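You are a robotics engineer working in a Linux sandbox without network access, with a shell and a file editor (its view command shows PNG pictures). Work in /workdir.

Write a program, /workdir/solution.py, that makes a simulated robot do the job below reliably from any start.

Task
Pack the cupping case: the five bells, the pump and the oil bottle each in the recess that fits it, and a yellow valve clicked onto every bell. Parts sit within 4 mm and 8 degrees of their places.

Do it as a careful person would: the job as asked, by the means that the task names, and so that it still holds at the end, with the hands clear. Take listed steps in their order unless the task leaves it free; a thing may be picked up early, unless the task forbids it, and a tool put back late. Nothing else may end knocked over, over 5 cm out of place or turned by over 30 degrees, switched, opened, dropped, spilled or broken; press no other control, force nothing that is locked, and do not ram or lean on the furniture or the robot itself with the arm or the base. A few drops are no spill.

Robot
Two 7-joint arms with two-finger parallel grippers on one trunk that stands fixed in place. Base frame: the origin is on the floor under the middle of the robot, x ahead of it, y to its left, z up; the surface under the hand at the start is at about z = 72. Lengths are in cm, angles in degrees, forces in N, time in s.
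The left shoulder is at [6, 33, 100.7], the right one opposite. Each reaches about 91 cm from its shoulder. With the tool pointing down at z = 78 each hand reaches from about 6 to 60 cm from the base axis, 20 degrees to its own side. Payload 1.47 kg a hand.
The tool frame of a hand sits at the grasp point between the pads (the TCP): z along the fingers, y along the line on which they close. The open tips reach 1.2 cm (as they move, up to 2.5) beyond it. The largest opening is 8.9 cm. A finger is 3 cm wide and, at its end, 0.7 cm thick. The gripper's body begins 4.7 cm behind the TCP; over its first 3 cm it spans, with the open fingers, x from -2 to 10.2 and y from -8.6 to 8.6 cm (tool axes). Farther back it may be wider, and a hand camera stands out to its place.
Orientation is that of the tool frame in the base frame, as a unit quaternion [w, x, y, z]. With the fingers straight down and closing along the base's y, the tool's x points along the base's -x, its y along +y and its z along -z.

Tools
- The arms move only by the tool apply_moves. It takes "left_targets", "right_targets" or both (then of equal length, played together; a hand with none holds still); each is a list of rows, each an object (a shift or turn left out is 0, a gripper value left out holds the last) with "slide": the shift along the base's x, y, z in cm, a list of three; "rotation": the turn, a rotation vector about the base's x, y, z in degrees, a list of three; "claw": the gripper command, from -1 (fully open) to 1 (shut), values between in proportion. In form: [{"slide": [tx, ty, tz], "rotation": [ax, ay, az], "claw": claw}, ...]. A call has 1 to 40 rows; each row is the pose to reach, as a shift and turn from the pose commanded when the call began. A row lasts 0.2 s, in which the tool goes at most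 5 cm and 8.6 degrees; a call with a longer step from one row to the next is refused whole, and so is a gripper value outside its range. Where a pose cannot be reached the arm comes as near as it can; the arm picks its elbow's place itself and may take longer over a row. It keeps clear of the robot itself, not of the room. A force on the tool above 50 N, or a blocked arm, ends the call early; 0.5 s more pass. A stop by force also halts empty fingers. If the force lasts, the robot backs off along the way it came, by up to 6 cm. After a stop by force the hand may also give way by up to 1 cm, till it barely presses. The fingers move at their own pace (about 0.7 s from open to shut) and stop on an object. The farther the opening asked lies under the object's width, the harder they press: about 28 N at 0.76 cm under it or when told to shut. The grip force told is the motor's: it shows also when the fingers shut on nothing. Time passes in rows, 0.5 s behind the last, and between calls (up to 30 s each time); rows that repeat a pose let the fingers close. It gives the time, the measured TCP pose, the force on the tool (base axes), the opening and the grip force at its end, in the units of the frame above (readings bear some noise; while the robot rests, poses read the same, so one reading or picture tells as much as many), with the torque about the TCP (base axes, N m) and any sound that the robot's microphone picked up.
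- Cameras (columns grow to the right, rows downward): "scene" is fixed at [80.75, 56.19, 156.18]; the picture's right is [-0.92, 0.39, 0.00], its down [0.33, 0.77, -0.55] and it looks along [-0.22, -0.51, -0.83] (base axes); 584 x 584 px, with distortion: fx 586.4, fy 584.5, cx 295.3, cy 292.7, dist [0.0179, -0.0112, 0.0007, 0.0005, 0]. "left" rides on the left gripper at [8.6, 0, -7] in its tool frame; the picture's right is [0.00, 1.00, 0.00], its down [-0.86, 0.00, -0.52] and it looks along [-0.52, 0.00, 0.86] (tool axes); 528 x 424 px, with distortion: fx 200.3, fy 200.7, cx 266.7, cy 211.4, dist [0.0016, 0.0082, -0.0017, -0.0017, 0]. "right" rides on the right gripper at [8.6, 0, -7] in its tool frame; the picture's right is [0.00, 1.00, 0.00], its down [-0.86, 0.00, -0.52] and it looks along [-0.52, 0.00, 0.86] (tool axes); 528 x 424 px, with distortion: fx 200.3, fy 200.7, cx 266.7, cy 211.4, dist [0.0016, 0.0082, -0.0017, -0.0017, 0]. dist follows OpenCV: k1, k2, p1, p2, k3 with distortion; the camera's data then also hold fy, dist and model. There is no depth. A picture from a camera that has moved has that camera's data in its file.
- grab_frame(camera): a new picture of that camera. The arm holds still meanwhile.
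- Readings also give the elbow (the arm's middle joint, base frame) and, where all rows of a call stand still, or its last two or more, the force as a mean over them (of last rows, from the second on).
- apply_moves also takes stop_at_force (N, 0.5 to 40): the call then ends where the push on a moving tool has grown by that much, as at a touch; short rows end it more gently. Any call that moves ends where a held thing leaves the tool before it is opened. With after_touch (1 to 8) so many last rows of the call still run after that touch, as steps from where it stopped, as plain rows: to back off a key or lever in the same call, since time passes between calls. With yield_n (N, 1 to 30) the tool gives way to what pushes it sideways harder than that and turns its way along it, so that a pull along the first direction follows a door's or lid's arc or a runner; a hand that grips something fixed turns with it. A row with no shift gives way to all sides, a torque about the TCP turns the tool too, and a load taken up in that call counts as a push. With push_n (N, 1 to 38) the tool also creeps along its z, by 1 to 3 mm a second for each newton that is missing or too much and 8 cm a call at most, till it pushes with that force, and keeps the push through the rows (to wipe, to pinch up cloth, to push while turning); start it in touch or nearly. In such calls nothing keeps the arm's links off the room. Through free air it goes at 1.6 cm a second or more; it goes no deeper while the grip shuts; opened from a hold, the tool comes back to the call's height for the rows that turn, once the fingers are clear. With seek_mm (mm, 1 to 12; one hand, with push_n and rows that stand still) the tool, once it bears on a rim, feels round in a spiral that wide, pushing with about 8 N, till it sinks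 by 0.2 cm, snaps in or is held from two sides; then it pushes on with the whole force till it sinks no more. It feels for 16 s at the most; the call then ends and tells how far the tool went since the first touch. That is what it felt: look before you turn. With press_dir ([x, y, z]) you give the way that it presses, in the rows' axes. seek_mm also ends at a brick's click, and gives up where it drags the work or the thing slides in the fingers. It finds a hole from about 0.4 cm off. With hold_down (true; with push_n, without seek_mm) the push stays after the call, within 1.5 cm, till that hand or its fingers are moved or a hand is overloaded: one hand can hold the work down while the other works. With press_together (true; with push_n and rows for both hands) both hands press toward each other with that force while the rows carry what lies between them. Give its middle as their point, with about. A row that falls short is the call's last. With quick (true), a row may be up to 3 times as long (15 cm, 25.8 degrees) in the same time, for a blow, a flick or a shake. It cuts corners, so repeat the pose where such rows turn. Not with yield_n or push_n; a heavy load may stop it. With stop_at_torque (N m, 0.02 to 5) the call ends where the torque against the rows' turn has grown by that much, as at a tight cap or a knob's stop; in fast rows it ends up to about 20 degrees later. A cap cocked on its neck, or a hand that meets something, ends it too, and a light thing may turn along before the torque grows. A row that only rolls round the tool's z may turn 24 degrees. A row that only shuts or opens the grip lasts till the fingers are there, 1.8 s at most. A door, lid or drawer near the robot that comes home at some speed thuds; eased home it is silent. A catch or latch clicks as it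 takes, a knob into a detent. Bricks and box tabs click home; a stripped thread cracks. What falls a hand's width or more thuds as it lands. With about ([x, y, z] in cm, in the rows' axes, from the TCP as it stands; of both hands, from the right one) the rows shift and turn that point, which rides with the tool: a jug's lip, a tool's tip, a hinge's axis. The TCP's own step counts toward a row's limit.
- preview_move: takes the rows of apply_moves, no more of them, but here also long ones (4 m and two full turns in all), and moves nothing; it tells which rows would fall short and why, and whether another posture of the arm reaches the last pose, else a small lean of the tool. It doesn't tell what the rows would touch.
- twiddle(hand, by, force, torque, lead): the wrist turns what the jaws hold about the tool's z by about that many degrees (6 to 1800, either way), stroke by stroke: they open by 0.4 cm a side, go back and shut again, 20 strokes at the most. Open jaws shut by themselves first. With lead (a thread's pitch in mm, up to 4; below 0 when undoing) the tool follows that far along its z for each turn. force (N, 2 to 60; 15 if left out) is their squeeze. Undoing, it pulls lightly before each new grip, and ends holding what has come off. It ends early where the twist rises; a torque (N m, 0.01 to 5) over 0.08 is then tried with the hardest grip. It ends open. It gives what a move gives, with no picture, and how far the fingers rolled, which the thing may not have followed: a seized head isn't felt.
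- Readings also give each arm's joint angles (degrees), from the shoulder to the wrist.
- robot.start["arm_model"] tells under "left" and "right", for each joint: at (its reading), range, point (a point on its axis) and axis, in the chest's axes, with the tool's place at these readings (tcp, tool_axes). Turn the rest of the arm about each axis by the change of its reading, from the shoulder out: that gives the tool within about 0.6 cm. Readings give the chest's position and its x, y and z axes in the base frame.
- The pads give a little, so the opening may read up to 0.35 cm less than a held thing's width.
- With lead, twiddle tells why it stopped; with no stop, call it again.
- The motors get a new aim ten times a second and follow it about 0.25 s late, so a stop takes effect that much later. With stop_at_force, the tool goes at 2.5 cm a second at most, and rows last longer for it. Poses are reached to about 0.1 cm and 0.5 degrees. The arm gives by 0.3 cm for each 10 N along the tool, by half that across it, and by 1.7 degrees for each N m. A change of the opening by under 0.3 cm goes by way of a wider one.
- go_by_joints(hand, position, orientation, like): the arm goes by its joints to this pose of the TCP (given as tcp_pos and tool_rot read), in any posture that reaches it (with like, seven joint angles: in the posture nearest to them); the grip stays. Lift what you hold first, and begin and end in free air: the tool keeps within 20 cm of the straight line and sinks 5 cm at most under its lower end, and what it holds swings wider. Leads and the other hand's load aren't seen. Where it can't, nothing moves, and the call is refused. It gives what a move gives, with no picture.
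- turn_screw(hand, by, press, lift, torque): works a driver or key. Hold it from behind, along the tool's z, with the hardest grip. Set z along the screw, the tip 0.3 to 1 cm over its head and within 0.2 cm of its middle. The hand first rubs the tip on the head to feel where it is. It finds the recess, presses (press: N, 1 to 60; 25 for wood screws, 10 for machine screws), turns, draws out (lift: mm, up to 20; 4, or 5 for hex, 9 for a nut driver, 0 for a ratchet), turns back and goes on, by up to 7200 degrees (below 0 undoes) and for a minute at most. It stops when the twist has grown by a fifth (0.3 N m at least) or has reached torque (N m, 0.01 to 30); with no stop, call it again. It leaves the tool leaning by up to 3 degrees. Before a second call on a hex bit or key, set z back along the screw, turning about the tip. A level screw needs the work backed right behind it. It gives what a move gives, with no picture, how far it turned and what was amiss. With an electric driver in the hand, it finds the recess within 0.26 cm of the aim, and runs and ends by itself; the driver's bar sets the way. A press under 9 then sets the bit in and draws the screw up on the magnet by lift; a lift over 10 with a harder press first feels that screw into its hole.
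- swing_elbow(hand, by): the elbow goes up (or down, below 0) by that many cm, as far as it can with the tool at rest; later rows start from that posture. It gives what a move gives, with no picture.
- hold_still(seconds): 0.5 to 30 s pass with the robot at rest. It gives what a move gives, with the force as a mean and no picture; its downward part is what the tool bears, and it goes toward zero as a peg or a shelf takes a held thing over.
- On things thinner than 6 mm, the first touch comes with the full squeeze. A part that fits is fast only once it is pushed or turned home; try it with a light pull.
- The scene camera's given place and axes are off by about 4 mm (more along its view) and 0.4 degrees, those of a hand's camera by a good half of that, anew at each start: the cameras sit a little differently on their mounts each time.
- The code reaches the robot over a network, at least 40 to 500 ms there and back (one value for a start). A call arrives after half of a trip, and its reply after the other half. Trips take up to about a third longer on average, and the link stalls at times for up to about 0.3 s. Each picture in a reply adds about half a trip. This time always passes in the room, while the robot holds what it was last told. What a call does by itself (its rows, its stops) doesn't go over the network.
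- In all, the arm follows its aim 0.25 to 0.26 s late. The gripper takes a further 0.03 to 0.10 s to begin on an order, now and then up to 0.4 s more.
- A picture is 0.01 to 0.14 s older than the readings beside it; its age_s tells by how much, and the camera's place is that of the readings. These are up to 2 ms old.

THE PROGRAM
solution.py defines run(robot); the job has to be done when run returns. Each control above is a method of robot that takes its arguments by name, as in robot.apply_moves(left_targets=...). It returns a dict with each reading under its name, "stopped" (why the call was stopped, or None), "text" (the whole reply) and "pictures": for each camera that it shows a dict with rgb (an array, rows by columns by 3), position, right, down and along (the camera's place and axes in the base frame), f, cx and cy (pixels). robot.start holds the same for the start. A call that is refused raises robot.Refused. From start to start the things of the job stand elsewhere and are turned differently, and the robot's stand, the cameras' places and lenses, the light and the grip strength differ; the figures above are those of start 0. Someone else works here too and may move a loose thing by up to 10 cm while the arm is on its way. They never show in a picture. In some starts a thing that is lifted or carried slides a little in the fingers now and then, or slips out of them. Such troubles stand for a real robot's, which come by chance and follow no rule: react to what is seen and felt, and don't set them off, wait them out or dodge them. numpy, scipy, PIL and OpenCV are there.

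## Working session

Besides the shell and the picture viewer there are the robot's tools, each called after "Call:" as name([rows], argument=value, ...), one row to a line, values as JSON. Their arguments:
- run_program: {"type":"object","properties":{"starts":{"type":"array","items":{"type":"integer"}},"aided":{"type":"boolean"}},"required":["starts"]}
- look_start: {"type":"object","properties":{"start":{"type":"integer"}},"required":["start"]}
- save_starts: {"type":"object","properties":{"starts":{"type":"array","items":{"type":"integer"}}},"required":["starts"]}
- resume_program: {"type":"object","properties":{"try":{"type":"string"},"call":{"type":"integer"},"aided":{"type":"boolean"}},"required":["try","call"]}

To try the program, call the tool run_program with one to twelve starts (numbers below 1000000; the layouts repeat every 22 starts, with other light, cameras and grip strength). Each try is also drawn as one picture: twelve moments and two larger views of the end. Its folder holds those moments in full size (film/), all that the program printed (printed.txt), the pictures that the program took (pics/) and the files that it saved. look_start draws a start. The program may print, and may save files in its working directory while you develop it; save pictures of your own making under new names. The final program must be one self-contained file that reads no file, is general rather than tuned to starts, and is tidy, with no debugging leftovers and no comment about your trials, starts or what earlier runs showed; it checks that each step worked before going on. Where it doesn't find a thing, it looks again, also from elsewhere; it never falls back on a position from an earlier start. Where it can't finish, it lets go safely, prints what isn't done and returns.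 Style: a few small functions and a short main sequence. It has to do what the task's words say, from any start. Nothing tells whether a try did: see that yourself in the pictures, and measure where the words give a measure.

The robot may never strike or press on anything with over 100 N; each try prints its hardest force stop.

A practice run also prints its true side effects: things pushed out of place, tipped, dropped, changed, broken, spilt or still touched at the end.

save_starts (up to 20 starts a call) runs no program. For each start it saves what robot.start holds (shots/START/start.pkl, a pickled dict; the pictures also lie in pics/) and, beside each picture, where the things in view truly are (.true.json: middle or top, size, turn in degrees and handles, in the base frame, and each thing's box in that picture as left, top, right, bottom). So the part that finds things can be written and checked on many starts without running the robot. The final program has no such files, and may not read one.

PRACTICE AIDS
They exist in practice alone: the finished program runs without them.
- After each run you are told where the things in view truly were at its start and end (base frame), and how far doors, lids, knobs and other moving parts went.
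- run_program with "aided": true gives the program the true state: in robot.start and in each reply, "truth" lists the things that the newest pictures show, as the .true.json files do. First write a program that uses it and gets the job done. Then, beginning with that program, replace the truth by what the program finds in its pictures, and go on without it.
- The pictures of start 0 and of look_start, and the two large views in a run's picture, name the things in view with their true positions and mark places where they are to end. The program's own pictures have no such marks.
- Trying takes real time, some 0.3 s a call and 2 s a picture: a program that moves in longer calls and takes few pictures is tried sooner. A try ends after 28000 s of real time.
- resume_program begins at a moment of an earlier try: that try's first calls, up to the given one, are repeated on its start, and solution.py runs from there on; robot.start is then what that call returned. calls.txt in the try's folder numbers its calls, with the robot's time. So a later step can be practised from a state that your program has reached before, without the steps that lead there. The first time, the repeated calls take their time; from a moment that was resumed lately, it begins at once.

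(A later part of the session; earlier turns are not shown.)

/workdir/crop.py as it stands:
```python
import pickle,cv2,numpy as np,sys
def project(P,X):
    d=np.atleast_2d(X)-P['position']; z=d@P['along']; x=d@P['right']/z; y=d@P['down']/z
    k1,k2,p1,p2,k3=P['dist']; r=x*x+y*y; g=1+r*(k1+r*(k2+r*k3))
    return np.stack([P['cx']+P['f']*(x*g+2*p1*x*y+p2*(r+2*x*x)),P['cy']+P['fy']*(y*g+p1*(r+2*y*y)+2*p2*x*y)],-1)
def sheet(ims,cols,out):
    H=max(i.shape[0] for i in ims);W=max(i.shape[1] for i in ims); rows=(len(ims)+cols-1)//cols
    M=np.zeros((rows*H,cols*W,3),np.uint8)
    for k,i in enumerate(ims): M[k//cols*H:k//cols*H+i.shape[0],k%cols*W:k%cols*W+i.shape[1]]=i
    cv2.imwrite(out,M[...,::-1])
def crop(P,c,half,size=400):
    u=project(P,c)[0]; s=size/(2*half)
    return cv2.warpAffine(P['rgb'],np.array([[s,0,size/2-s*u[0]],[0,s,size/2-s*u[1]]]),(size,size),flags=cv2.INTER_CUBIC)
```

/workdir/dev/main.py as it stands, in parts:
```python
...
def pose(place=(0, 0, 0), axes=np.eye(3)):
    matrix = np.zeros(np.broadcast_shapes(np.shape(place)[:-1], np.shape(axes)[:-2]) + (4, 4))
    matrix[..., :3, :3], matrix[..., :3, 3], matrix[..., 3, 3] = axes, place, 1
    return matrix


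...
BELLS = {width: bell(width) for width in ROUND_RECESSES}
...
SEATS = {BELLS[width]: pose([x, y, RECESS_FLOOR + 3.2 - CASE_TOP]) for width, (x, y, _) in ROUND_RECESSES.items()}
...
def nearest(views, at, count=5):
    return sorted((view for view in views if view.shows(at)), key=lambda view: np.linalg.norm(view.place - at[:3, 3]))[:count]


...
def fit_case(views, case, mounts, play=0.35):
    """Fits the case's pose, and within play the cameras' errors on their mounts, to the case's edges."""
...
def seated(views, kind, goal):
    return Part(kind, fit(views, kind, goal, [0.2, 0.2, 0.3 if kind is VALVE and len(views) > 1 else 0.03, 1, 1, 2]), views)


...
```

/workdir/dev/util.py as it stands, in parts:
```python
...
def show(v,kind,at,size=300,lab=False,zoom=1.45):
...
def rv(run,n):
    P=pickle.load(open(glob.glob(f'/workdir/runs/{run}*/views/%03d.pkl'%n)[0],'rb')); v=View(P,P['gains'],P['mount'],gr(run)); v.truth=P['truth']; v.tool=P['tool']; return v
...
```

Call:
run_program(starts=[0,1,3,4], aided=true)

```text
start 0: the program ran to its end; ended at 989 s after 482 calls; force stops 0; side effects: none; picture: runs/010_start0/film.png
truly, at the start (base frame, cm): largest cupping bell middle [70.7, -14.7, 76.1], turned -76.0 degrees; large cupping bell middle [49.6, 36.8, 75.7], turned -81.0 degrees; medium cupping bell middle [79.2, 36.9, 76.1], turned 83.0 degrees; small cupping bell middle [62.6, -10.4, 76.1], turned 40.0 degrees; smallest cupping bell middle [90.4, 16.5, 75.2], turned -107.0 degrees; cupping pump middle [52.0, 25.4, 74.1], turned 168.0 degrees; mugwort oil bottle middle [45.0, 4.9, 75.2], turned 153.0 degrees; cupping valve middle [71.3, 34.2, 74.1], turned 96.0 degrees; cupping valve middle [59.4, 5.4, 74.1], turned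 -87.0 degrees; cupping valve middle [55.9, -11.7, 74.1], turned 25.0 degrees; cupping valve middle [72.9, -6.3, 74.1], turned 168.0 degrees; cupping valve middle [47.8, -3.4, 73.2], turned 82.0 degrees; green t-shirt middle [63.9, -31.0, 74.6]; cupping work board middle [68.5, 11.0, 72.4], turned -90.0 degrees; cupping case middle [72.5, 11.0, 74.2], turned -90.0 degrees
truly, at the end (base frame, cm): largest cupping bell middle [76.7, 20.0, 77.3], turned -44.0 degrees; large cupping bell middle [77.4, 10.6, 77.3], turned -36.0 degrees; medium cupping bell middle [77.2, 1.5, 77.3], turned 54.0 degrees; small cupping bell middle [69.6, 21.0, 77.3], turned 66.0 degrees; smallest cupping bell middle [70.3, 14.0, 77.3], turned -109.0 degrees; cupping pump middle [65.4, 10.5, 75.3], turned -90.0 degrees; mugwort oil bottle middle [70.8, 0.9, 77.3], turned 90.0 degrees; cupping valve middle [77.4, 10.6, 80.7], turned 75.0 degrees; cupping valve middle [70.3, 14.0, 80.6], turned -92.0 degrees; cupping valve middle [69.6, 21.0, 80.6], turned 62.0 degrees; cupping valve middle [77.2, 1.5, 80.6], turned 100.0 degrees; cupping valve middle [76.7, 20.0, 80.7], turned 108.0 degrees; green t-shirt middle [63.9, -31.0, 74.6]; yellow t-shirt middle [64.6, 55.4, 75.0]
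truly, parts that move: flat batteries drawer slides from 0 (shut) to 90 (open) mm: 0 at the start, 0 to 0 on the way, 0 at the end; spare pegs drawer slides from 0 (shut) to 90 (open) mm: 0 at the start, 0 to 0 on the way, 0 at the end; rubber bands drawer slides from 0 (shut) to 90 (open) mm: 0 at the start, 0 to 0 on the way, 0 at the end
Not done: 3.0 cm bell into its recess; valve onto the 3.0 cm bell
pictures 111 calls 482 robot 989 s real 1603 s

start 1: the program ran to its end; ended at 1027 s after 472 calls; force stops 0; side effects: none; picture: runs/010_start1/film.png
truly, at the start (base frame, cm): largest cupping bell middle [64.2, -15.5, 76.1], turned -9.0 degrees; large cupping bell middle [83.2, 34.0, 75.6], turned -89.0 degrees; medium cupping bell middle [73.9, 46.6, 74.2], turned 22.0 degrees; small cupping bell middle [53.5, -12.1, 76.1], turned -13.0 degrees; smallest cupping bell middle [42.1, -5.1, 73.4], turned -88.0 degrees; cupping pump middle [41.7, 27.2, 73.7], turned 18.0 degrees; mugwort oil bottle middle [41.8, 2.2, 73.3], turned -44.0 degrees; cupping valve middle [41.7, 14.6, 73.2], turned -17.0 degrees; cupping valve middle [50.2, 6.3, 74.1], turned 85.0 degrees; cupping valve middle [47.2, -13.6, 74.1], turned -64.0 degrees; cupping valve middle [44.5, 19.8, 72.9], turned -87.0 degrees; cupping valve middle [61.6, -6.7, 74.1], turned 117.0 degrees; green t-shirt middle [58.9, -31.0, 74.6]; cupping work board middle [63.5, 11.0, 72.4], turned -90.0 degrees; cupping case middle [67.5, 11.0, 74.2], turned -90.0 degrees; folded child's t-shirt middle [84.0, -33.9, 75.1], turned -89.0 degrees
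truly, at the end (base frame, cm): largest cupping bell middle [71.8, 19.8, 77.3], turned 30.0 degrees; large cupping bell middle [72.4, 10.5, 77.3], turned -110.0 degrees; medium cupping bell middle [72.4, 1.6, 77.3], turned 43.0 degrees; small cupping bell middle [64.5, 20.9, 77.3], turned 15.0 degrees; smallest cupping bell middle [65.3, 14.0, 77.3], turned 120.0 degrees; cupping pump middle [60.4, 10.5, 75.3], turned -90.0 degrees; mugwort oil bottle middle [65.7, 1.0, 77.3], turned 90.0 degrees; cupping valve middle [72.4, 10.5, 80.7], turned 41.0 degrees; cupping valve middle [64.5, 20.9, 80.6], turned 98.0 degrees; cupping valve middle [71.8, 19.8, 80.7], turned -35.0 degrees; cupping valve middle [65.3, 14.0, 80.6], turned -117.0 degrees; cupping valve middle [72.4, 1.6, 80.7], turned 122.0 degrees; green t-shirt middle [58.9, -31.0, 74.6]; yellow t-shirt middle [59.6, 55.4, 75.0]
truly, parts that move: spare pegs drawer slides from 0 (shut) to 90 (open) mm: 0 at the start, 0 to 0 on the way, 0 at the end; rubber bands drawer slides from 0 (shut) to 90 (open) mm: 0 at the start, 0 to 0 on the way, 0 at the end; odds and ends drawer slides from 0 (shut) to 90 (open) mm: 0 at the start, 0 to 0 on the way, 0 at the end
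Looking again: the left hand did not get through.
Looking again: the fingers did not close on the valve.
The case is packed.
pictures 90 calls 472 robot 1027 s real 1605 s

start 3: the program ran to its end; ended at 1099 s after 502 calls; force stops 0; side effects: none; picture: runs/010_start3/film.png
truly, at the start (base frame, cm): largest cupping bell middle [67.3, -19.2, 76.1], turned 53.0 degrees; large cupping bell middle [68.9, 24.0, 76.1], turned -90.0 degrees; medium cupping bell middle [83.2, 18.0, 75.2], turned -44.0 degrees; small cupping bell middle [34.3, 1.0, 75.2], turned -126.0 degrees; smallest cupping bell middle [58.6, -18.2, 76.1], turned 57.0 degrees; cupping pump middle [42.6, 25.5, 73.8], turned 14.0 degrees; mugwort oil bottle middle [62.0, 28.1, 76.1], turned 29.0 degrees; cupping valve middle [42.8, -5.3, 73.2], turned 67.0 degrees; cupping valve middle [49.3, -21.1, 74.1], turned 58.0 degrees; cupping valve middle [40.4, 15.6, 73.2], turned 85.0 degrees; cupping valve middle [72.0, -31.3, 72.9], turned 31.0 degrees; cupping valve middle [83.6, -13.9, 72.9], turned -27.0 degrees; green t-shirt middle [58.9, -41.0, 74.6]; yellow t-shirt middle [59.6, 45.4, 75.0]
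truly, at the end (base frame, cm): largest cupping bell middle [71.8, 10.0, 77.3], turned 50.0 degrees; small cupping bell middle [64.7, 11.0, 77.3], turned -152.0 degrees; smallest cupping bell middle [65.4, 4.1, 77.3], turned 84.0 degrees; cupping pump middle [60.4, 0.6, 75.3], turned -90.0 degrees; mugwort oil bottle middle [65.7, -9.0, 77.3], turned 90.0 degrees; cupping valve middle [71.8, 10.0, 80.7], turned 97.0 degrees; cupping valve middle [64.7, 11.0, 80.6], turned 22.0 degrees; cupping valve middle [65.4, 4.1, 80.6], turned 90.0 degrees; green t-shirt middle [58.9, -41.0, 74.6]; yellow t-shirt middle [59.6, 45.4, 75.0]
Not done: 3.0 cm bell into its recess; valve onto the 3.0 cm bell
pictures 116 calls 502 robot 1099 s real 1752 s

start 4: the program ran to its end; ended at 1088 s after 528 calls; force stops 0; side effects: none; picture: runs/010_start4/film.png
truly, at the start (base frame, cm): largest cupping bell middle [82.0, -24.0, 75.8], turned -146.0 degrees; large cupping bell middle [58.5, 23.8, 76.1], turned -176.0 degrees; medium cupping bell middle [69.0, 18.1, 76.1], turned 104.0 degrees; small cupping bell middle [37.6, -3.6, 75.2], turned 14.0 degrees; smallest cupping bell middle [51.0, -18.1, 76.1], turned -136.0 degrees; cupping pump middle [79.6, 22.0, 74.1], turned 76.0 degrees; mugwort oil bottle middle [50.5, 12.3, 76.1], turned -7.0 degrees; cupping valve middle [58.5, -24.3, 74.1], turned 80.0 degrees; cupping valve middle [55.0, -36.0, 72.9], turned 37.0 degrees; cupping valve middle [68.6, -28.7, 74.1], turned -83.0 degrees; cupping valve middle [54.3, 4.3, 74.1], turned -179.0 degrees; cupping valve middle [41.6, 6.1, 73.2], turned 56.0 degrees; cupping work board middle [63.5, -4.0, 72.4], turned -90.0 degrees; green t-shirt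 middle [58.9, -46.0, 74.6]; cupping case middle [67.5, -4.0, 74.2], turned -90.0 degrees
truly, at the end (base frame, cm): largest cupping bell middle [71.7, 5.0, 77.3], turned -116.0 degrees; large cupping bell middle [72.3, -4.4, 77.3], turned 139.0 degrees; medium cupping bell middle [72.4, -13.4, 77.3], turned 82.0 degrees; small cupping bell middle [64.5, 5.9, 77.3], turned 27.0 degrees; smallest cupping bell middle [65.4, -1.0, 77.3], turned -118.0 degrees; cupping pump middle [60.4, -4.4, 75.3], turned -90.0 degrees; mugwort oil bottle middle [65.7, -14.1, 77.3], turned -90.0 degrees; cupping valve middle [72.4, -13.4, 80.7], turned 20.0 degrees; cupping valve middle [65.4, -1.0, 80.6], turned -33.0 degrees; cupping valve middle [72.3, -4.4, 80.7], turned -49.0 degrees; cupping valve middle [64.5, 5.9, 80.6], turned 164.0 degrees; cupping valve middle [71.7, 5.0, 80.7], turned 62.0 degrees; yellow t-shirt middle [59.6, 40.4, 75.0]; green t-shirt middle [58.9, -46.0, 74.6]
truly, parts that move: flat batteries drawer slides from 0 (shut) to 90 (open) mm: 0 at the start, 0 to 0 on the way, 0 at the end; spare pegs drawer slides from 0 (shut) to 90 (open) mm: 0 at the start, 0 to 0 on the way, 0 at the end; rubber bands drawer slides from 0 (shut) to 90 (open) mm: 0 at the start, 0 to 0 on the way, 0 at the end; odds and ends drawer slides from 0 (shut) to 90 (open) mm: 0 at the start, 0 to 0 on the way, 0 at the end
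Looking again: the fingers did not close on the valve.
Looking again: the 3.0 cm bell is not where it was.
Looking again: the 3.0 cm bell is not where it was.
Not done: 3.0 cm bell into its recess; valve onto the 3.0 cm bell
pictures 120 calls 528 robot 1088 s real 1752 s
```

```bash
cd /workdir/runs; sort -n /tmp/mem.txt | tail -1; for s in 0 4; do grep -A13 SURVEY 010_start$s/log.txt | tail -14 | cut -c1-150; done; grep -h "PLAN.*3.0 cm bell \[" 010_start[034]/log.txt | cut -c1-200; grep -B6 "PRINT Look" 010_start[14]/log.txt | cut -c12-330
```

```text
1174
SURVEY case [72.47 10.99 75.45] [ 0.   -0.   -0.02] [array([ 0.13,  0.13,  0.2 , -0.02,  0.18,  0.01]), array([ 0.02, -0.07, -0.13,  0.03,  0.17, -0.0
    valve [76.64 19.92 80.68] t0 ERR [-0.06 -0.08 -0.02] true t0 y108.0 s0.92
    valve [69.56 20.95 80.6 ] t0 ERR [-0.04 -0.05  0.  ] true t0 y62.0 s0.88
    valve [77.36 10.52 80.78] t0 ERR [-0.04 -0.08  0.08] true t0 y75.0 s0.87
    valve [70.21 13.96 80.66] t0 ERR [-0.09 -0.04  0.06] true t0 y-92.0 s0.86
    valve [77.11  1.59 80.74] t0 ERR [-0.09  0.09  0.14] true t0 y100.0 s0.83
    oil bottle [70.7   0.93 77.34] t0 ERR [-0.1   0.03  0.04] true t0 y90.0 s0.72
    pump [65.29 10.45 75.34] t0 ERR [-0.11 -0.05  0.04] true t0 y-90.0 s0.68
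    5.1 cm bell [77.38 10.52 77.3 ] t0 ERR [-0.02 -0.08 -0.  ] true t0 y-36.0 s0.60
    5.8 cm bell [76.63 19.91 77.3 ] t0 ERR [-0.07 -0.09 -0.  ] true t0 y-44.0 s0.55
    4.4 cm bell [77.12  1.56 77.3 ] t0 ERR [-0.08  0.06  0.  ] true t0 y54.0 s0.49
    3.7 cm bell [69.55 20.95 77.29] t0 ERR [-0.05 -0.05 -0.01] true t0 y66.0 s0.43
   left: ['3.0 cm bell into its recess', 'valve onto the 3.0 cm bell']
PRINT Not done: 3.0 cm bell into its recess; valve onto the 3.0 cm bell
SURVEY case [67.46 -3.99 75.45] [-0.    0.    0.02] [array([ 0.23,  0.1 ,  0.43,  0.04,  0.04, -0.02]), array([0.26, 0.4 , 0.09, 0.13, 0.08, 0.28])] r
    valve [71.62  4.94 80.72] t0 ERR [-0.08 -0.06  0.02] true t0 y62.0 s0.90
    valve [64.46  5.88 80.64] t0 ERR [-0.04 -0.02  0.04] true t0 y164.0 s0.90
    pump [60.31 -4.43 75.34] t0 ERR [-0.09 -0.03  0.04] true t0 y-90.0 s0.83
    valve [65.36 -0.99 80.72] t1 ERR [-0.04  0.01  0.12] true t0 y-33.0 s0.81
    valve [72.19 -4.39 80.75] t0 ERR [-0.11  0.01  0.05] true t0 y-49.0 s0.78
    valve [ 72.32 -13.41  80.75] t0 ERR [-0.08 -0.01  0.05] true t0 y20.0 s0.74
    oil bottle [ 65.64 -14.04  77.3 ] t0 ERR [-0.06  0.06  0.  ] true t0 y-90.0 s0.61
    5.8 cm bell [71.62  4.96 77.3 ] t0 ERR [-0.08 -0.04 -0.  ] true t0 y-116.0 s0.53
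    5.1 cm bell [72.23 -4.42 77.29] t0 ERR [-0.07 -0.02 -0.01] true t0 y139.0 s0.53
    4.4 cm bell [ 72.31 -13.42  77.3 ] t0 ERR [-0.09 -0.02  0.  ] true t0 y82.0 s0.45
    3.7 cm bell [64.44  5.91 77.3 ] t0 ERR [-0.06  0.01 -0.  ] true t0 y27.0 s0.43
    3.0 cm bell [65.33 -1.02 78.62] t0 ERR [-0.07 -0.02  1.32] true t0 y-118.0 s0.36
   left: ['3.0 cm bell into its recess', 'valve onto the 3.0 cm bell']
PLAN 3.0 cm bell [90.3  16.49 75.17] t0  left w 2.9 [ 89.7  16.7 76.6] ti  40 ro  0 tw  -4 re 62 -> [ 69.6  14.1 78.7] ti  40 ro  0 tw   1 re 42 3.0 cm bell into its recess
PLAN 3.0 cm bell [ 58.63 -18.22  76.14] t1  right w 2.9 [ 59.0 -18.2 77.4] ti  19 ro  0 tw -13 re 39 -> [ 65.6   4.1 78.6] ti  19 ro  0 tw  -1 re 54 3.0 cm bell into its recess
PLAN 3.0 cm bell [ 50.91 -18.09  76.07] t0  left w 2.9 [ 51.1 -18.4 77.4] ti  20 ro  0 tw   0 re 52 -> [ 65.5  -1.2 78.6] ti  19 ro  0 tw   0 re 52 3.0 cm bell into its recess
PLAN 3.0 cm bell [65.3  -0.98 78.62] t0  right w 2.9 [ 65.6  -0.8 79.9] ti  19 ro  0 tw  -4 re 51 -> [ 65.5  -0.8 78.6] ti  19 ro  0 tw   1 re 51 3.0 cm bell into its recess
PLAN 3.0 cm bell [65.31 -0.99 78.62] t0  right w 2.9 [ 65.6  -0.8 79.9] ti  20 ro  0 tw  -1 re 51 -> [ 65.5  -0.8 78.6] ti  19 ro  0 tw   1 re 51 3.0 cm bell into its recess
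log.txt-      #87 205s l ap 6 [0. 0. 3.]  -> [73.52 47.5  78.54] F [0.1, -0.1, 0.4] w 4.23 27.6   
log.txt-      #88 207s l ap 5 [0.   0.   5.77]  -> [73.68 47.55 84.41] F [-0.1, 0.0, -0.4] w 3.06 0.0   
log.txt-      #89 208s l ap 14 [ -2.95 -22.48   1.97]  -> [73.66 47.53 84.36] F [-0.1, 0.5, -0.2] w 3.06 0.1 [-15  53 -10  64  42  69  75] STOP stopped in row 1 (left hand): the held thing left the tool; the comman 
log.txt-      #90 209s l ap 1 0.31081081081081086  -> [73.67 47.52 84.4 ] F [-0.6, -1.3, -0.1] w 3.06 0.1   
log.txt-      #91 211s l ap 6 [0.02 0.01 6.  ]  -> [73.68 47.6  90.48] F [-0.9, 0.0, -0.3] w 3.06 0.1   
log.txt-      #92 212s l ap 1 -1.0  -> [73.67 47.58 90.48] F [-0.6, 1.0, 0.8] w 8.89 0.1   
log.txt:PRINT Looking again: the left hand did not get through.

log.txt-      #332 726s l ap 11 [-0.07 -0.16 -3.89] {'stop_at_force': 5} -> [61.54 -6.71 78.73] F [0.0, 0.6, 0.4] w 3.02 0.0 [ 26  46   8  84  17  39 -68]  
log.txt-      #333 728s l ap 8 [ 0.08  0.05 -2.67] {'stop_at_force': 5} -> [61.71 -6.64 75.95] F [0.5, 0.1, -0.2] w 3.02 0.1   
log.txt-      #334 729s l ap 1 0.8423423423423424  -> [61.71 -6.64 75.97] F [-0.6, -0.1, 0.2] w 0.62 0.1   
log.txt-      #335 730s l ap 1 0.8603603603603603  -> [61.71 -6.64 75.97] F [0.5, 0.0, 0.3] w 0.62 0.0   
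log.txt-      #336 732s l ap 6 [0.01 0.   6.  ]  -> [61.85 -6.8  82.08] F [-0.1, 0.4, 0.4] w 0.62 0.1   
log.txt-      #337 734s l ap 1 -1.0  -> [61.87 -6.78 82.07] F [0.4, 0.4, -0.1] w 8.86 0.0   
log.txt:PRINT Looking again: the fingers did not close on the valve.

log.txt-      #252 485s r ap 10 [ 0.06 -0.06 -3.51] {'stop_at_force': 5} -> [ 58.62 -24.31  78.67] F [0.1, -0.5, -0.5] w 2.95 0.1 [ 45  26 -34 126  41  21 -34]  
log.txt-      #253 487s r ap 8 [-0.04  0.05 -2.61] {'stop_at_force': 5} -> [ 58.6  -24.24  76.08] F [0.0, -0.4, 0.1] w 2.95 0.1   
log.txt-      #254 488s r ap 1 0.8423423423423424  -> [ 58.6  -24.23  76.09] F [-0.8, -0.9, -0.6] w 0.76 0.1   
log.txt-      #255 489s r ap 1 0.8288288288288288  -> [ 58.6  -24.23  76.09] F [-0.9, 0.3, 0.6] w 0.76 0.1   
log.txt-      #256 490s r ap 6 [ 0. -0.  6.]  -> [ 58.58 -24.2   82.14] F [-0.7, 0.2, 0.4] w 0.76 0.0   
log.txt-      #257 492s r ap 1 -1.0  -> [ 58.58 -24.17  82.13] F [0.6, 0.1, 0.6] w 8.84 0.0   
log.txt:PRINT Looking again: the fingers did not close on the valve.

log.txt-    3.7 cm bell [64.4   5.91 77.3 ] t0 ERR [-0.1   0.01 -0.  ] true t0 y27.0 s0.41
log.txt-    3.0 cm bell [65.3  -0.98 78.62] t0 ERR [-0.1   0.02  1.32] true t0 y-118.0 s0.36
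log.txt-   left: ['3.0 cm bell into its recess', 'valve onto the 3.0 cm bell']
log.txt-PLAN 3.0 cm bell [65.3  -0.98 78.62] t0  right w 2.9 [ 65.6  -0.8 79.9] ti  19 ro  0 tw  -4 re 51 -> [ 65.5  -0.8 78.6] ti  19 ro  0 tw   1 re 51 3.0 cm bell into its recess
log.txt-      #440 880s r ap 19 [ 25.6   39.05 -14.16]  -> [65.63 -0.89 85.75] F [0.3, 0.5, -0.2] w 8.89 0.1 [ -4  42  41  92 -44  40  32]  
log.txt-    picture 83
log.txt:PRINT Looking again: the 3.0 cm bell is not where it was.

log.txt-    3.7 cm bell [64.42  5.91 77.3 ] t0 ERR [-0.08  0.01 -0.  ] true t0 y27.0 s0.44
log.txt-    3.0 cm bell [65.31 -0.99 78.62] t0 ERR [-0.09  0.01  1.32] true t0 y-118.0 s0.33
log.txt-   left: ['5.8 cm bell into its recess', '3.0 cm bell into its recess', 'valve onto the 5.8 cm bell', 'valve onto the 3.0 cm bell']
log.txt-PLAN 3.0 cm bell [65.31 -0.99 78.62] t0  right w 2.9 [ 65.6  -0.8 79.9] ti  20 ro  0 tw  -1 re 51 -> [ 65.5  -0.8 78.6] ti  19 ro  0 tw   1 re 51 3.0 cm bell into its recess
log.txt-      #471 964s r ap 19 [ 25.65  39.18 -14.16]  -> [65.69 -0.85 85.86] F [-0.6, -0.5, 1.0] w 8.89 0.1 [  6  38  27  94 -29  35  20]  
log.txt-    picture 96
log.txt:PRINT Looking again: the 3.0 cm bell is not where it was.
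```

```bash
cd /workdir/runs; for s in 1 4; do grep -A45 "did not close" 010_start$s/log.txt | grep "^    valve" | cut -c1-150; echo; done; grep -B14 "did not get" 010_start1/log.txt | head -9 | cut -c1-220; grep -h "in hand" 010*/log.txt | cut -c10-235; cd ../dev; cat > t2.py <<'E'
from util import *
vs=[rv('010_start0',n) for n in range(100,112)]
case,m,_=fit_case(vs,pose([72.46,11.02,75.45]),{'left':np.zeros(6),'right':np.zeros(6)},.001)
ims=[]
for w in (3.0,4.4):
    k=BELLS[w]; g=case@SEATS[k]; near=nearest(vs,g); p=seated(near,k,g); print(p.at[:3,3],p.score)
    for lab in (0,1): ims+=[show(v,k,p.at,260,lab) for v in near]
sheet(ims,5,'/workdir/v/m1.png')
E
python3 t2.py
```

```text
    valve [71.75 19.72 80.72] t0 ERR [-0.05 -0.08  0.02] true t1 y-35.0 s0.92
    valve [72.39 10.43 80.72] t0 ERR [-0.01 -0.07  0.02] true t0 y41.0 s0.88
    valve [44.44 19.77 72.9 ] t90 ERR [-0.06 -0.03  0.  ] true t90 y-87.0 s0.74
    valve [ 52.77 -10.23  74.15] t0 ERR [-0.03 -0.03  0.05] true t0 y116.0 s0.54
    valve [50.17  6.27 74.15] t0 ERR [-0.03 -0.03  0.05] true t0 y85.0 s0.53

    valve [71.58  4.98 80.72] t0 ERR [-0.12 -0.02  0.02] true t0 y62.0 s0.84
    valve [ 68.54 -28.72  74.15] t0 ERR [-0.06 -0.02  0.05] true t0 y-83.0 s0.66
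    valve [54.28  4.29 74.11] t10 ERR [-0.02 -0.01  0.01] true t0 y-179.0 s0.66
    valve [ 66.36 -21.58  74.15] t0 ERR [-0.04  0.02  0.05] true t0 y66.0 s0.63
    valve [ 54.95 -36.15  72.9 ] t90 ERR [-0.05 -0.15  0.  ] true t126 y37.0 s0.59

PLAN 4.4 cm bell [73.91 46.55 74.13] t91  left w 4.300000000000001 [ 73.5  47.5 75.6] ti -30 ro  0 tw 102 re 60 -> [ 70.8   1.9 78.3] ti  60 ro  0 tw  10 re 44 4.4 cm bell into its recess
      #81 194s l ap 23 [ 33.51   7.28 -16.14]  -> [73.57 47.3  84.01] F [0.3, 0.5, -0.4] w 8.88 0.2 [-15  52 -11  66  43  68  74]  
    picture 20
  seen 4.4 cm bell [73.98 46.58 74.15] t91 ERR [ 0.08 -0.02 -0.05] true t91 y22.0 s0.80
      #83 196s l ap 1 -0.21621621621621623  -> [73.59 47.3  83.99] F [-0.3, 0.8, 0.1] w 5.39 0.1   
      #84 199s l ap 12 [-0.02  0.19 -4.2 ] {'stop_at_force': 5} -> [73.58 47.5  79.71] F [1.3, 0.1, 0.1] w 5.39 0.1 [-16  56 -10  65  44  66  72]  
      #85 202s l ap 12 [-0.01 -0.01 -4.14] {'stop_at_force': 5} -> [73.55 47.44 75.6 ] F [0.4, 0.9, 0.2] w 5.39 0.0 [-16  60  -9  64  45  62  70]  
      #86 203s l ap 1 0.3018018018018017  -> [73.56 47.44 75.63] F [-0.3, 0.2, -0.1] w 4.23 27.8   
      #87 205s l ap 6 [0. 0. 3.]  -> [73.52 47.5  78.54] F [0.1, -0.1, 0.4] w 4.23 27.6   
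 5.8 cm bell [73.62 20.76 84.  ] t1 ERR [-0.08 -0.04 -0.  ] true t0 y-44.0 moved [ 0.    0.03 -0.01] [0.21 0.22 0.13] s0.89 | expected 5.8 cm bell [73.63 20.78 83.98] t0 ERR [-0.07 -0.02 -0.02] true t0 y-44.0 s0.89
 5.1 cm bell [74.3  10.98 84.32] t1 ERR [-0.1  -0.02  0.12] true t1 y-36.0 moved [ 0.03  0.   -0.08] [ 0.26 -0.5   0.14] s0.90 | expected 5.1 cm bell [74.31 10.98 84.23] t0 ERR [-0.09 -0.02  0.03] true t1 y-36.0 s0.79
 4.4 cm bell [74.5   2.97 83.96] t1 ERR [-0.1  -0.03  0.06] true t1 y54.0 moved [ 0.01  0.03 -0.04] [-0.18 -0.48 -0.1 ] s0.89 | expected 4.4 cm bell [74.53  2.99 83.93] t0 ERR [-0.07 -0.01  0.03] true t1 y54.0 s0.88
 3.7 cm bell [66.46 21.91 84.21] t0 ERR [-0.14  0.01  0.01] true t0 y67.0 moved [ 0.02  0.01 -0.06] [-0.01 -0.18 -0.  ] s0.77 | expected 3.7 cm bell [66.46 21.92 84.14] t0 ERR [-0.14  0.02 -0.06] true t0 y67.0 s0.77
 3.0 cm bell [67.45 14.89 84.04] t0 ERR [-0.05 -0.01 -0.06] true t0 y-108.0 moved [ 0.02 -0.    0.01] [-0.16 -0.27 -0.14] s0.86 | expected 3.0 cm bell [67.43 14.89 84.04] t1 ERR [-0.07 -0.01 -0.06] true t0 y-108.0 s0.86
 pump [65.38  7.44 81.99] t0 ERR [-0.02 -0.16 -0.11] true t1 y-90.0 moved [-0.07  0.02 -0.05] [-0.1  -0.15  0.55] s0.81 | expected pump [65.36  7.51 81.94] t0 ERR [-0.04 -0.09 -0.16] true t1 y-90.0 s0.70
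 oil bottle [67.76  1.05 84.08] t0 ERR [-0.14 -0.05 -0.02] true t0 y90.0 moved [-0.01  0.01 -0.01] [-0.04 -0.16  0.01] s0.60 | expected oil bottle [67.78  1.05 84.07] t0 ERR [-0.12 -0.05 -0.03] true t0 y90.0 s0.60
 valve [73.74 20.55 86.64] t0 ERR [-0.06  0.05 -0.06] true t1 y109.0 moved [-0.03  0.   -0.02] [-0.03 -0.08 -0.01] s0.54 | expected valve [73.77 20.54 86.62] t0 ERR [-0.03  0.04 -0.08] true t1 y109.0 s0.52
 valve [74.04 11.25 86.44] t0 ERR [-0.16  0.05 -0.06] true t1 y76.0 moved [-0.06  0.   -0.06] [ 0.   -0.16  0.01] s0.67 | expected valve [74.12 11.23 86.42] t0 ERR [-0.08  0.03 -0.08] true t1 y76.0 s0.41
 valve [74.29 -0.01 86.69] t0 ERR [-0.11 -0.11 -0.11] true t0 y101.0 moved [-0.05  0.   -0.07] [0.01 0.04 0.01] s0.67 | expected valve [74.36  0.03 86.68] t0 ERR [-0.04 -0.07 -0.12] true t0 y101.0 s0.39
 valve [66.43 21.91 86.56] t1 ERR [-0.07  0.01  0.06] true t1 y63.0 moved [-0.02  0.   -0.  ] [ 0.01 -0.17  0.  ] s0.62 | expected valve [66.45 21.9  86.56] t0 ERR [-0.05  0.    0.06] true t1 y63.0 s0.62
 valve [67.47 14.58 86.67] t1 ERR [-0.13  0.08 -0.03] true t0 y-92.0 moved [-0.05  0.01 -0.04] [-0.08 -0.11  0.  ] s0.66 | expected valve [67.52 14.58 86.63] t1 ERR [-0.08  0.08 -0.07] true t0 y-92.0 s0.61
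 5.8 cm bell [68.99 20.64 84.16] t1 ERR [-0.01 -0.06  0.06] true t1 y31.0 moved [ 0.06 -0.02 -0.03] [ 0.17 -0.22  0.13] s0.89 | expected 5.8 cm bell [68.95 20.64 84.1 ] t0 ERR [-0.05 -0.06  0.  ] true t1 y31.0 s0.89
 5.1 cm bell [69.17 11.33 83.99] t1 ERR [-0.03 -0.07 -0.01] true t2 y-109.0 moved [-0.03  0.   -0.04] [-0.5  -1.07 -0.46] s0.86 | expected 5.1 cm bell [69.22 11.32 83.97] t0 ERR [ 0.02 -0.08 -0.03] true t2 y-109.0 s0.84
 4.4 cm bell [ 38.55 -18.22  82.76] t91 ERR [-0.05 -0.02  0.06] true t91 y-3.0 moved [ 0.03 -0.02 -0.  ] [ 0.01 -0.12 -0.09] s0.81 | expected 4.4 cm bell [ 38.53 -18.2   82.75] t91 ERR [-0.07  0.    0.05] true t91 y-3.0 s0.81
 4.4 cm bell [70.9  -0.98 84.43] t2 ERR [-0.1  -0.18  0.03] true t3 y44.0 moved [-0.05 -0.01 -0.05] [-0.09 -1.42 -0.2 ] s0.87 | expected 4.4 cm bell [70.95 -0.92 84.45] t0 ERR [-0.05 -0.12  0.05] true t3 y44.0 s0.64
 3.7 cm bell [61.27 21.59 84.23] t1 ERR [-0.03 -0.01  0.03] true t1 y16.0 moved [ 0.03  0.   -0.01] [-0.04 -0.88 -0.02] s0.88 | expected 3.7 cm bell [61.25 21.6  84.21] t1 ERR [-0.05  0.    0.01] true t1 y16.0 s0.89
 3.0 cm bell [62.43 14.54 84.04] t0 ERR [ 0.03 -0.06 -0.16] true t0 y120.0 moved [0.01 0.01 0.02] [ 0.01  0.34 -0.  ] s0.76 | expected 3.0 cm bell [62.41 14.55 84.04] t0 ERR [ 0.01 -0.05 -0.16] true t0 y120.0 s0.71
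 pump [60.44 13.4  82.2 ] t0 ERR [ 0.04 -0.    0.  ] true t2 y-90.0 moved [-0.03  0.02 -0.03] [0.01 0.27 0.15] s0.67 | expected pump [60.46 13.37 82.18] t0 ERR [ 0.06 -0.03 -0.02] true t2 y-90.0 s0.61
 oil bottle [65.64  4.03 83.62] t4 ERR [-0.06  0.13 -0.08] true t2 y90.0 moved [0.02 0.   0.47] [-0.16  3.91  0.21] s0.74 | expected oil bottle [65.64  3.81 84.04] t0 ERR [-0.06 -0.09  0.34] true t2 y90.0 s0.27
 valve [68.68 20.49 86.5 ] t0 ERR [-0.02 -0.01 -0.  ] true t2 y-35.0 moved [0. 0. 0.] [-0.01  0.02 -0.  ] s0.56 | expected valve [68.68 20.49 86.5 ] t0 ERR [-0.02 -0.01  0.  ] true t2 y-35.0 s0.56
 valve [69.38 11.3  86.75] t1 ERR [-0.02 -0.    0.05] true t0 y41.0 moved [ 0.01 -0.    0.  ] [0.   0.05 0.  ] s0.61 | expected valve [69.37 11.3  86.75] t1 ERR [-0.03 -0.    0.05] true t0 y41.0 s0.59
 valve [69.66  3.1  86.88] t0 ERR [-0.14 -0.   -0.12] true t1 y122.0 moved [ 0.01 -0.    0.01] [ 0.03 -0.    0.01] s0.54 | expected valve [69.65  3.1  86.89] t0 ERR [-0.15  0.   -0.11] true t1 y122.0 s0.54
 valve [61.85 21.65 86.53] t0 ERR [-0.05  0.05 -0.17] true t1 y99.0 moved [-0.05  0.   -0.05] [-0.01 -0.17 -0.  ] s0.58 | expected valve [61.91 21.64 86.5 ] t0 ERR [ 0.01  0.04 -0.2 ] true t1 y99.0 s0.38
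 valve [65.1  17.15 86.36] t1 ERR [-0.    0.05 -0.04] true t0 y-117.0 moved [0.01 0.   0.01] [ 0.07  0.03 -0.04] s0.48 | expected valve [65.1  17.16 86.38] t1 ERR [ 0.    0.06 -0.02] true t0 y-117.0 s0.41
 5.8 cm bell [69.14  8.35 84.12] t1 ERR [ 0.04 -0.05  0.02] true t0 y49.0 moved [0.04 0.04 0.02] [ 0.45 -0.47  0.23] s0.89 | expected 5.8 cm bell [69.08  8.36 84.11] t0 ERR [-0.02 -0.04  0.01] true t0 y49.0 s0.82
 5.1 cm bell [69.62  2.02 84.23] t0 ERR [0.02 0.02 0.03] true t0 y-114.0 moved [ 0.02  0.04 -0.04] [ 0.09 -0.55  0.05] s0.90 | expected 5.1 cm bell [69.64  2.06 84.19] t0 ERR [ 0.04  0.06 -0.01] true t0 y-114.0 s0.87
 4.4 cm bell [69.63 -7.13 84.03] t0 ERR [ 0.03 -0.03  0.03] true t1 y-63.0 moved [-0.01  0.03 -0.03] [ 0.24 -0.02  0.18] s0.87 | expected 4.4 cm bell [69.67 -7.12 84.01] t0 ERR [ 0.07 -0.02  0.01] true t1 y-63.0 s0.87
 3.7 cm bell [61.84  9.38 84.11] t1 ERR [-0.06 -0.02 -0.09] true t1 y-152.0 moved [-0.    0.03 -0.01] [ 0.54 -0.7   0.2 ] s0.88 | expected 3.7 cm bell [61.83  9.41 84.1 ] t0 ERR [-0.07  0.01 -0.1 ] true t1 y-152.0 s0.77
 3.0 cm bell [62.71  2.4  84.09] t1 ERR [ 0.01  0.   -0.01] true t0 y84.0 moved [-0.04  0.05 -0.01] [ 0.94 -0.12  0.35] s0.79 | expected 3.0 cm bell [62.72  2.47 84.09] t1 ERR [ 0.02  0.07 -0.01] true t0 y84.0 s0.44
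 pump [60.36  3.3  81.93] t1 ERR [-0.04 -0.1   0.03] true t2 y-90.0 moved [-0.01  0.01  0.  ] [ 0.03 -0.29 -0.09] s0.72 | expected pump [60.37  3.29 81.94] t0 ERR [-0.03 -0.11  0.04] true t2 y-90.0 s0.70
 oil bottle [62.57 -9.14 84.18] t1 ERR [-0.03 -0.04 -0.02] true t1 y90.0 moved [0.02 0.01 0.01] [0.21 0.34 0.09] s0.60 | expected oil bottle [62.54 -9.14 84.18] t0 ERR [-0.06 -0.04 -0.02] true t1 y90.0 s0.64
 valve [69.1  10.61 86.74] t0 ERR [-0.    0.01  0.04] true t0 y96.0 moved [-0.01  0.01 -0.01] [-0.04 -0.11 -0.01] s0.60 | expected valve [69.12 10.61 86.73] t0 ERR [0.02 0.01 0.03] true t0 y96.0 s0.63
 valve [69.73  1.98 86.68] t1 ERR [ 0.03 -0.02 -0.02] true t0 y72.0 moved [-0.03  0.   -0.02] [-0.02 -0.19 -0.01] s0.41 | expected valve [69.76  1.96 86.67] t1 ERR [ 0.06 -0.04 -0.03] true t0 y72.0 s0.36
 valve [69.35 -9.17 86.65] t1 ERR [-0.05  0.03 -0.05] true t1 y39.0 moved [0.02 0.   0.01] [-0.04  0.18 -0.01] s0.45 | expected valve [69.33 -9.17 86.66] t1 ERR [-0.07  0.03 -0.04] true t1 y39.0 s0.48
 valve [42.36 -3.12 81.5 ] t93 ERR [ 0.06 -0.22 -0.1 ] true t90 y-180.0 moved [-0.22  0.    0.03] [-0.   -2.79  0.03] s0.59 | expected valve [42.35 -2.91 81.57] t90 ERR [ 0.05 -0.01 -0.03] true t90 y-180.0 s0.18
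 valve [63.14  8.27 86.55] t0 ERR [ 0.04 -0.03  0.05] true t5 y21.0 moved [0.02 0.   0.03] [ 0.06  0.01 -0.03] s0.31 | expected valve [63.14  8.27 86.58] t0 ERR [ 0.04 -0.03  0.08] true t5 y21.0 s0.25
 valve [42.29 -3.03 81.48] t89 ERR [-0.01 -0.03 -0.32] true t90 y3.0 moved [-0.26  0.01  0.03] [-0.06  0.58  0.03] s0.61 | expected valve [42.28 -2.95 81.73] t90 ERR [-0.02  0.05 -0.07] true t90 y3.0 s0.13
 valve [64.62  1.31 86.68] t1 ERR [ 0.02  0.01 -0.02] true t2 y90.0 moved [-0.01  0.   -0.01] [ 0.01  0.04 -0.01] s0.35 | expected valve [64.62  1.31 86.67] t1 ERR [ 0.02  0.01 -0.03] true t2 y90.0 s0.39
 5.8 cm bell [69.04  3.53 84.16] t1 ERR [-0.16 -0.07  0.06] true t1 y-116.0 moved [ 0.06 -0.02 -0.05] [-0.08  0.13 -0.07] s0.89 | expected 5.8 cm bell [69.03  3.51 84.09] t0 ERR [-0.17 -0.09 -0.01] true t1 y-116.0 s0.89
 5.1 cm bell [69.42 -5.98 84.04] t0 ERR [-0.08  0.02  0.04] true t1 y137.0 moved [-0.03  0.02 -0.08] [-0.08  0.22 -0.04] s0.89 | expected 5.1 cm bell [69.47 -5.93 83.99] t0 ERR [-0.03  0.07 -0.01] true t1 y137.0 s0.72
 4.4 cm bell [ 69.65 -11.97  84.09] t0 ERR [-0.05  0.03 -0.01] true t0 y81.0 moved [ 0.02 -0.   -0.05] [-0.19  0.04 -0.08] s0.89 | expected 4.4 cm bell [ 69.66 -11.98  84.04] t1 ERR [-0.04  0.02 -0.06] true t0 y81.0 s0.89
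 3.7 cm bell [61.99  7.37 84.08] t1 ERR [-0.11 -0.03 -0.02] true t1 y26.0 moved [-0.    0.02 -0.05] [ 0.07 -0.76  0.03] s0.87 | expected 3.7 cm bell [62.02  7.38 84.04] t1 ERR [-0.08 -0.02 -0.06] true t1 y26.0 s0.84
 3.0 cm bell [62.54  0.59 83.92] t1 ERR [-0.06 -0.01 -0.08] true t1 y-119.0 moved [0.   0.03 0.02] [ 0.35 -0.47  0.14] s0.85 | expected 3.0 cm bell [62.55  0.62 83.94] t0 ERR [-0.05  0.02 -0.06] true t1 y-119.0 s0.78
 pump [39.63 -3.73 81.89] t0 ERR [-0.07  0.07  0.09] true t14 y-46.0 moved [0.01 0.05 0.04] [ 0.14  0.15 -0.04] s0.75 | expected pump [39.65 -3.68 81.92] t0 ERR [-0.05  0.12  0.12] true t14 y-46.0 s0.63
 pump [60.26 -1.56 82.31] t1 ERR [-0.04  0.04  0.01] true t4 y-90.0 moved [ 0.01  0.   -0.  ] [ 0.02 -0.82  0.12] s0.76 | expected pump [60.27 -1.55 82.31] t0 ERR [-0.03  0.05  0.01] true t4 y-90.0 s0.73
 oil bottle [ 62.8  -13.98  83.99] t0 ERR [-0.1  -0.08 -0.01] true t1 y-89.0 moved [-0.05 -0.01 -0.06] [ 0.05 -0.17 -0.08] s0.72 | expected oil bottle [ 62.87 -13.99  83.95] t0 ERR [-0.03 -0.09 -0.05] true t1 y-89.0 s0.56
 valve [68.94  6.75 86.53] t1 ERR [-0.06  0.05  0.03] true t0 y62.0 moved [-0.02  0.   -0.01] [-0.05 -0.19 -0.01] s0.46 | expected valve [68.97  6.74 86.52] t0 ERR [-0.03  0.04  0.02] true t0 y62.0 s0.43
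 valve [69.33 -5.82 86.76] t0 ERR [-0.17 -0.02 -0.04] true t0 y-51.0 moved [-0.07 -0.   -0.07] [ 0.02 -0.18  0.01] s0.59 | expected valve [69.4  -5.78 86.71] t0 ERR [-0.1   0.02 -0.09] true t0 y-51.0 s0.41
 valve [ 69.26 -14.17  86.81] t0 ERR [-0.14  0.03  0.01] true t0 y19.0 moved [-0.03  0.   -0.03] [ 0.01 -0.01 -0.  ] s0.62 | expected valve [ 69.29 -14.17  86.78] t0 ERR [-0.11  0.03 -0.02] true t0 y19.0 s0.62
 valve [61.7   7.27 86.69] t0 ERR [ 0.   -0.03  0.09] true t10 y162.0 moved [-0.02  0.01 -0.02] [-0.16  0.02 -0.03] s0.63 | expected valve [61.73  7.26 86.68] t0 ERR [ 0.03 -0.04  0.08] true t10 y162.0 s0.61
 valve [42.05 -2.86 81.13] t93 ERR [-0.05  0.14 -0.57] true t91 y179.0 moved [-0.44 -0.01  0.31] [ 0.03 -2.35 -0.02] s0.68 | expected valve [42.06 -2.91 81.67] t90 ERR [-0.04  0.09 -0.03] true t91 y179.0 s0.44
 valve [65.26 -4.09 86.63] t0 ERR [ 0.06 -0.19  0.03] true t2 y-34.0 moved [0.05 0.   0.05] [ 0.04 -0.   -0.03] s0.42 | expected valve [65.26 -4.11 86.7 ] t0 ERR [ 0.06 -0.21  0.1 ] true t2 y-34.0 s0.29
[70.15 13.95 77.3 ] 0.13020833333333334
[77.18  1.45 77.3 ] 0.41784037558685444
```

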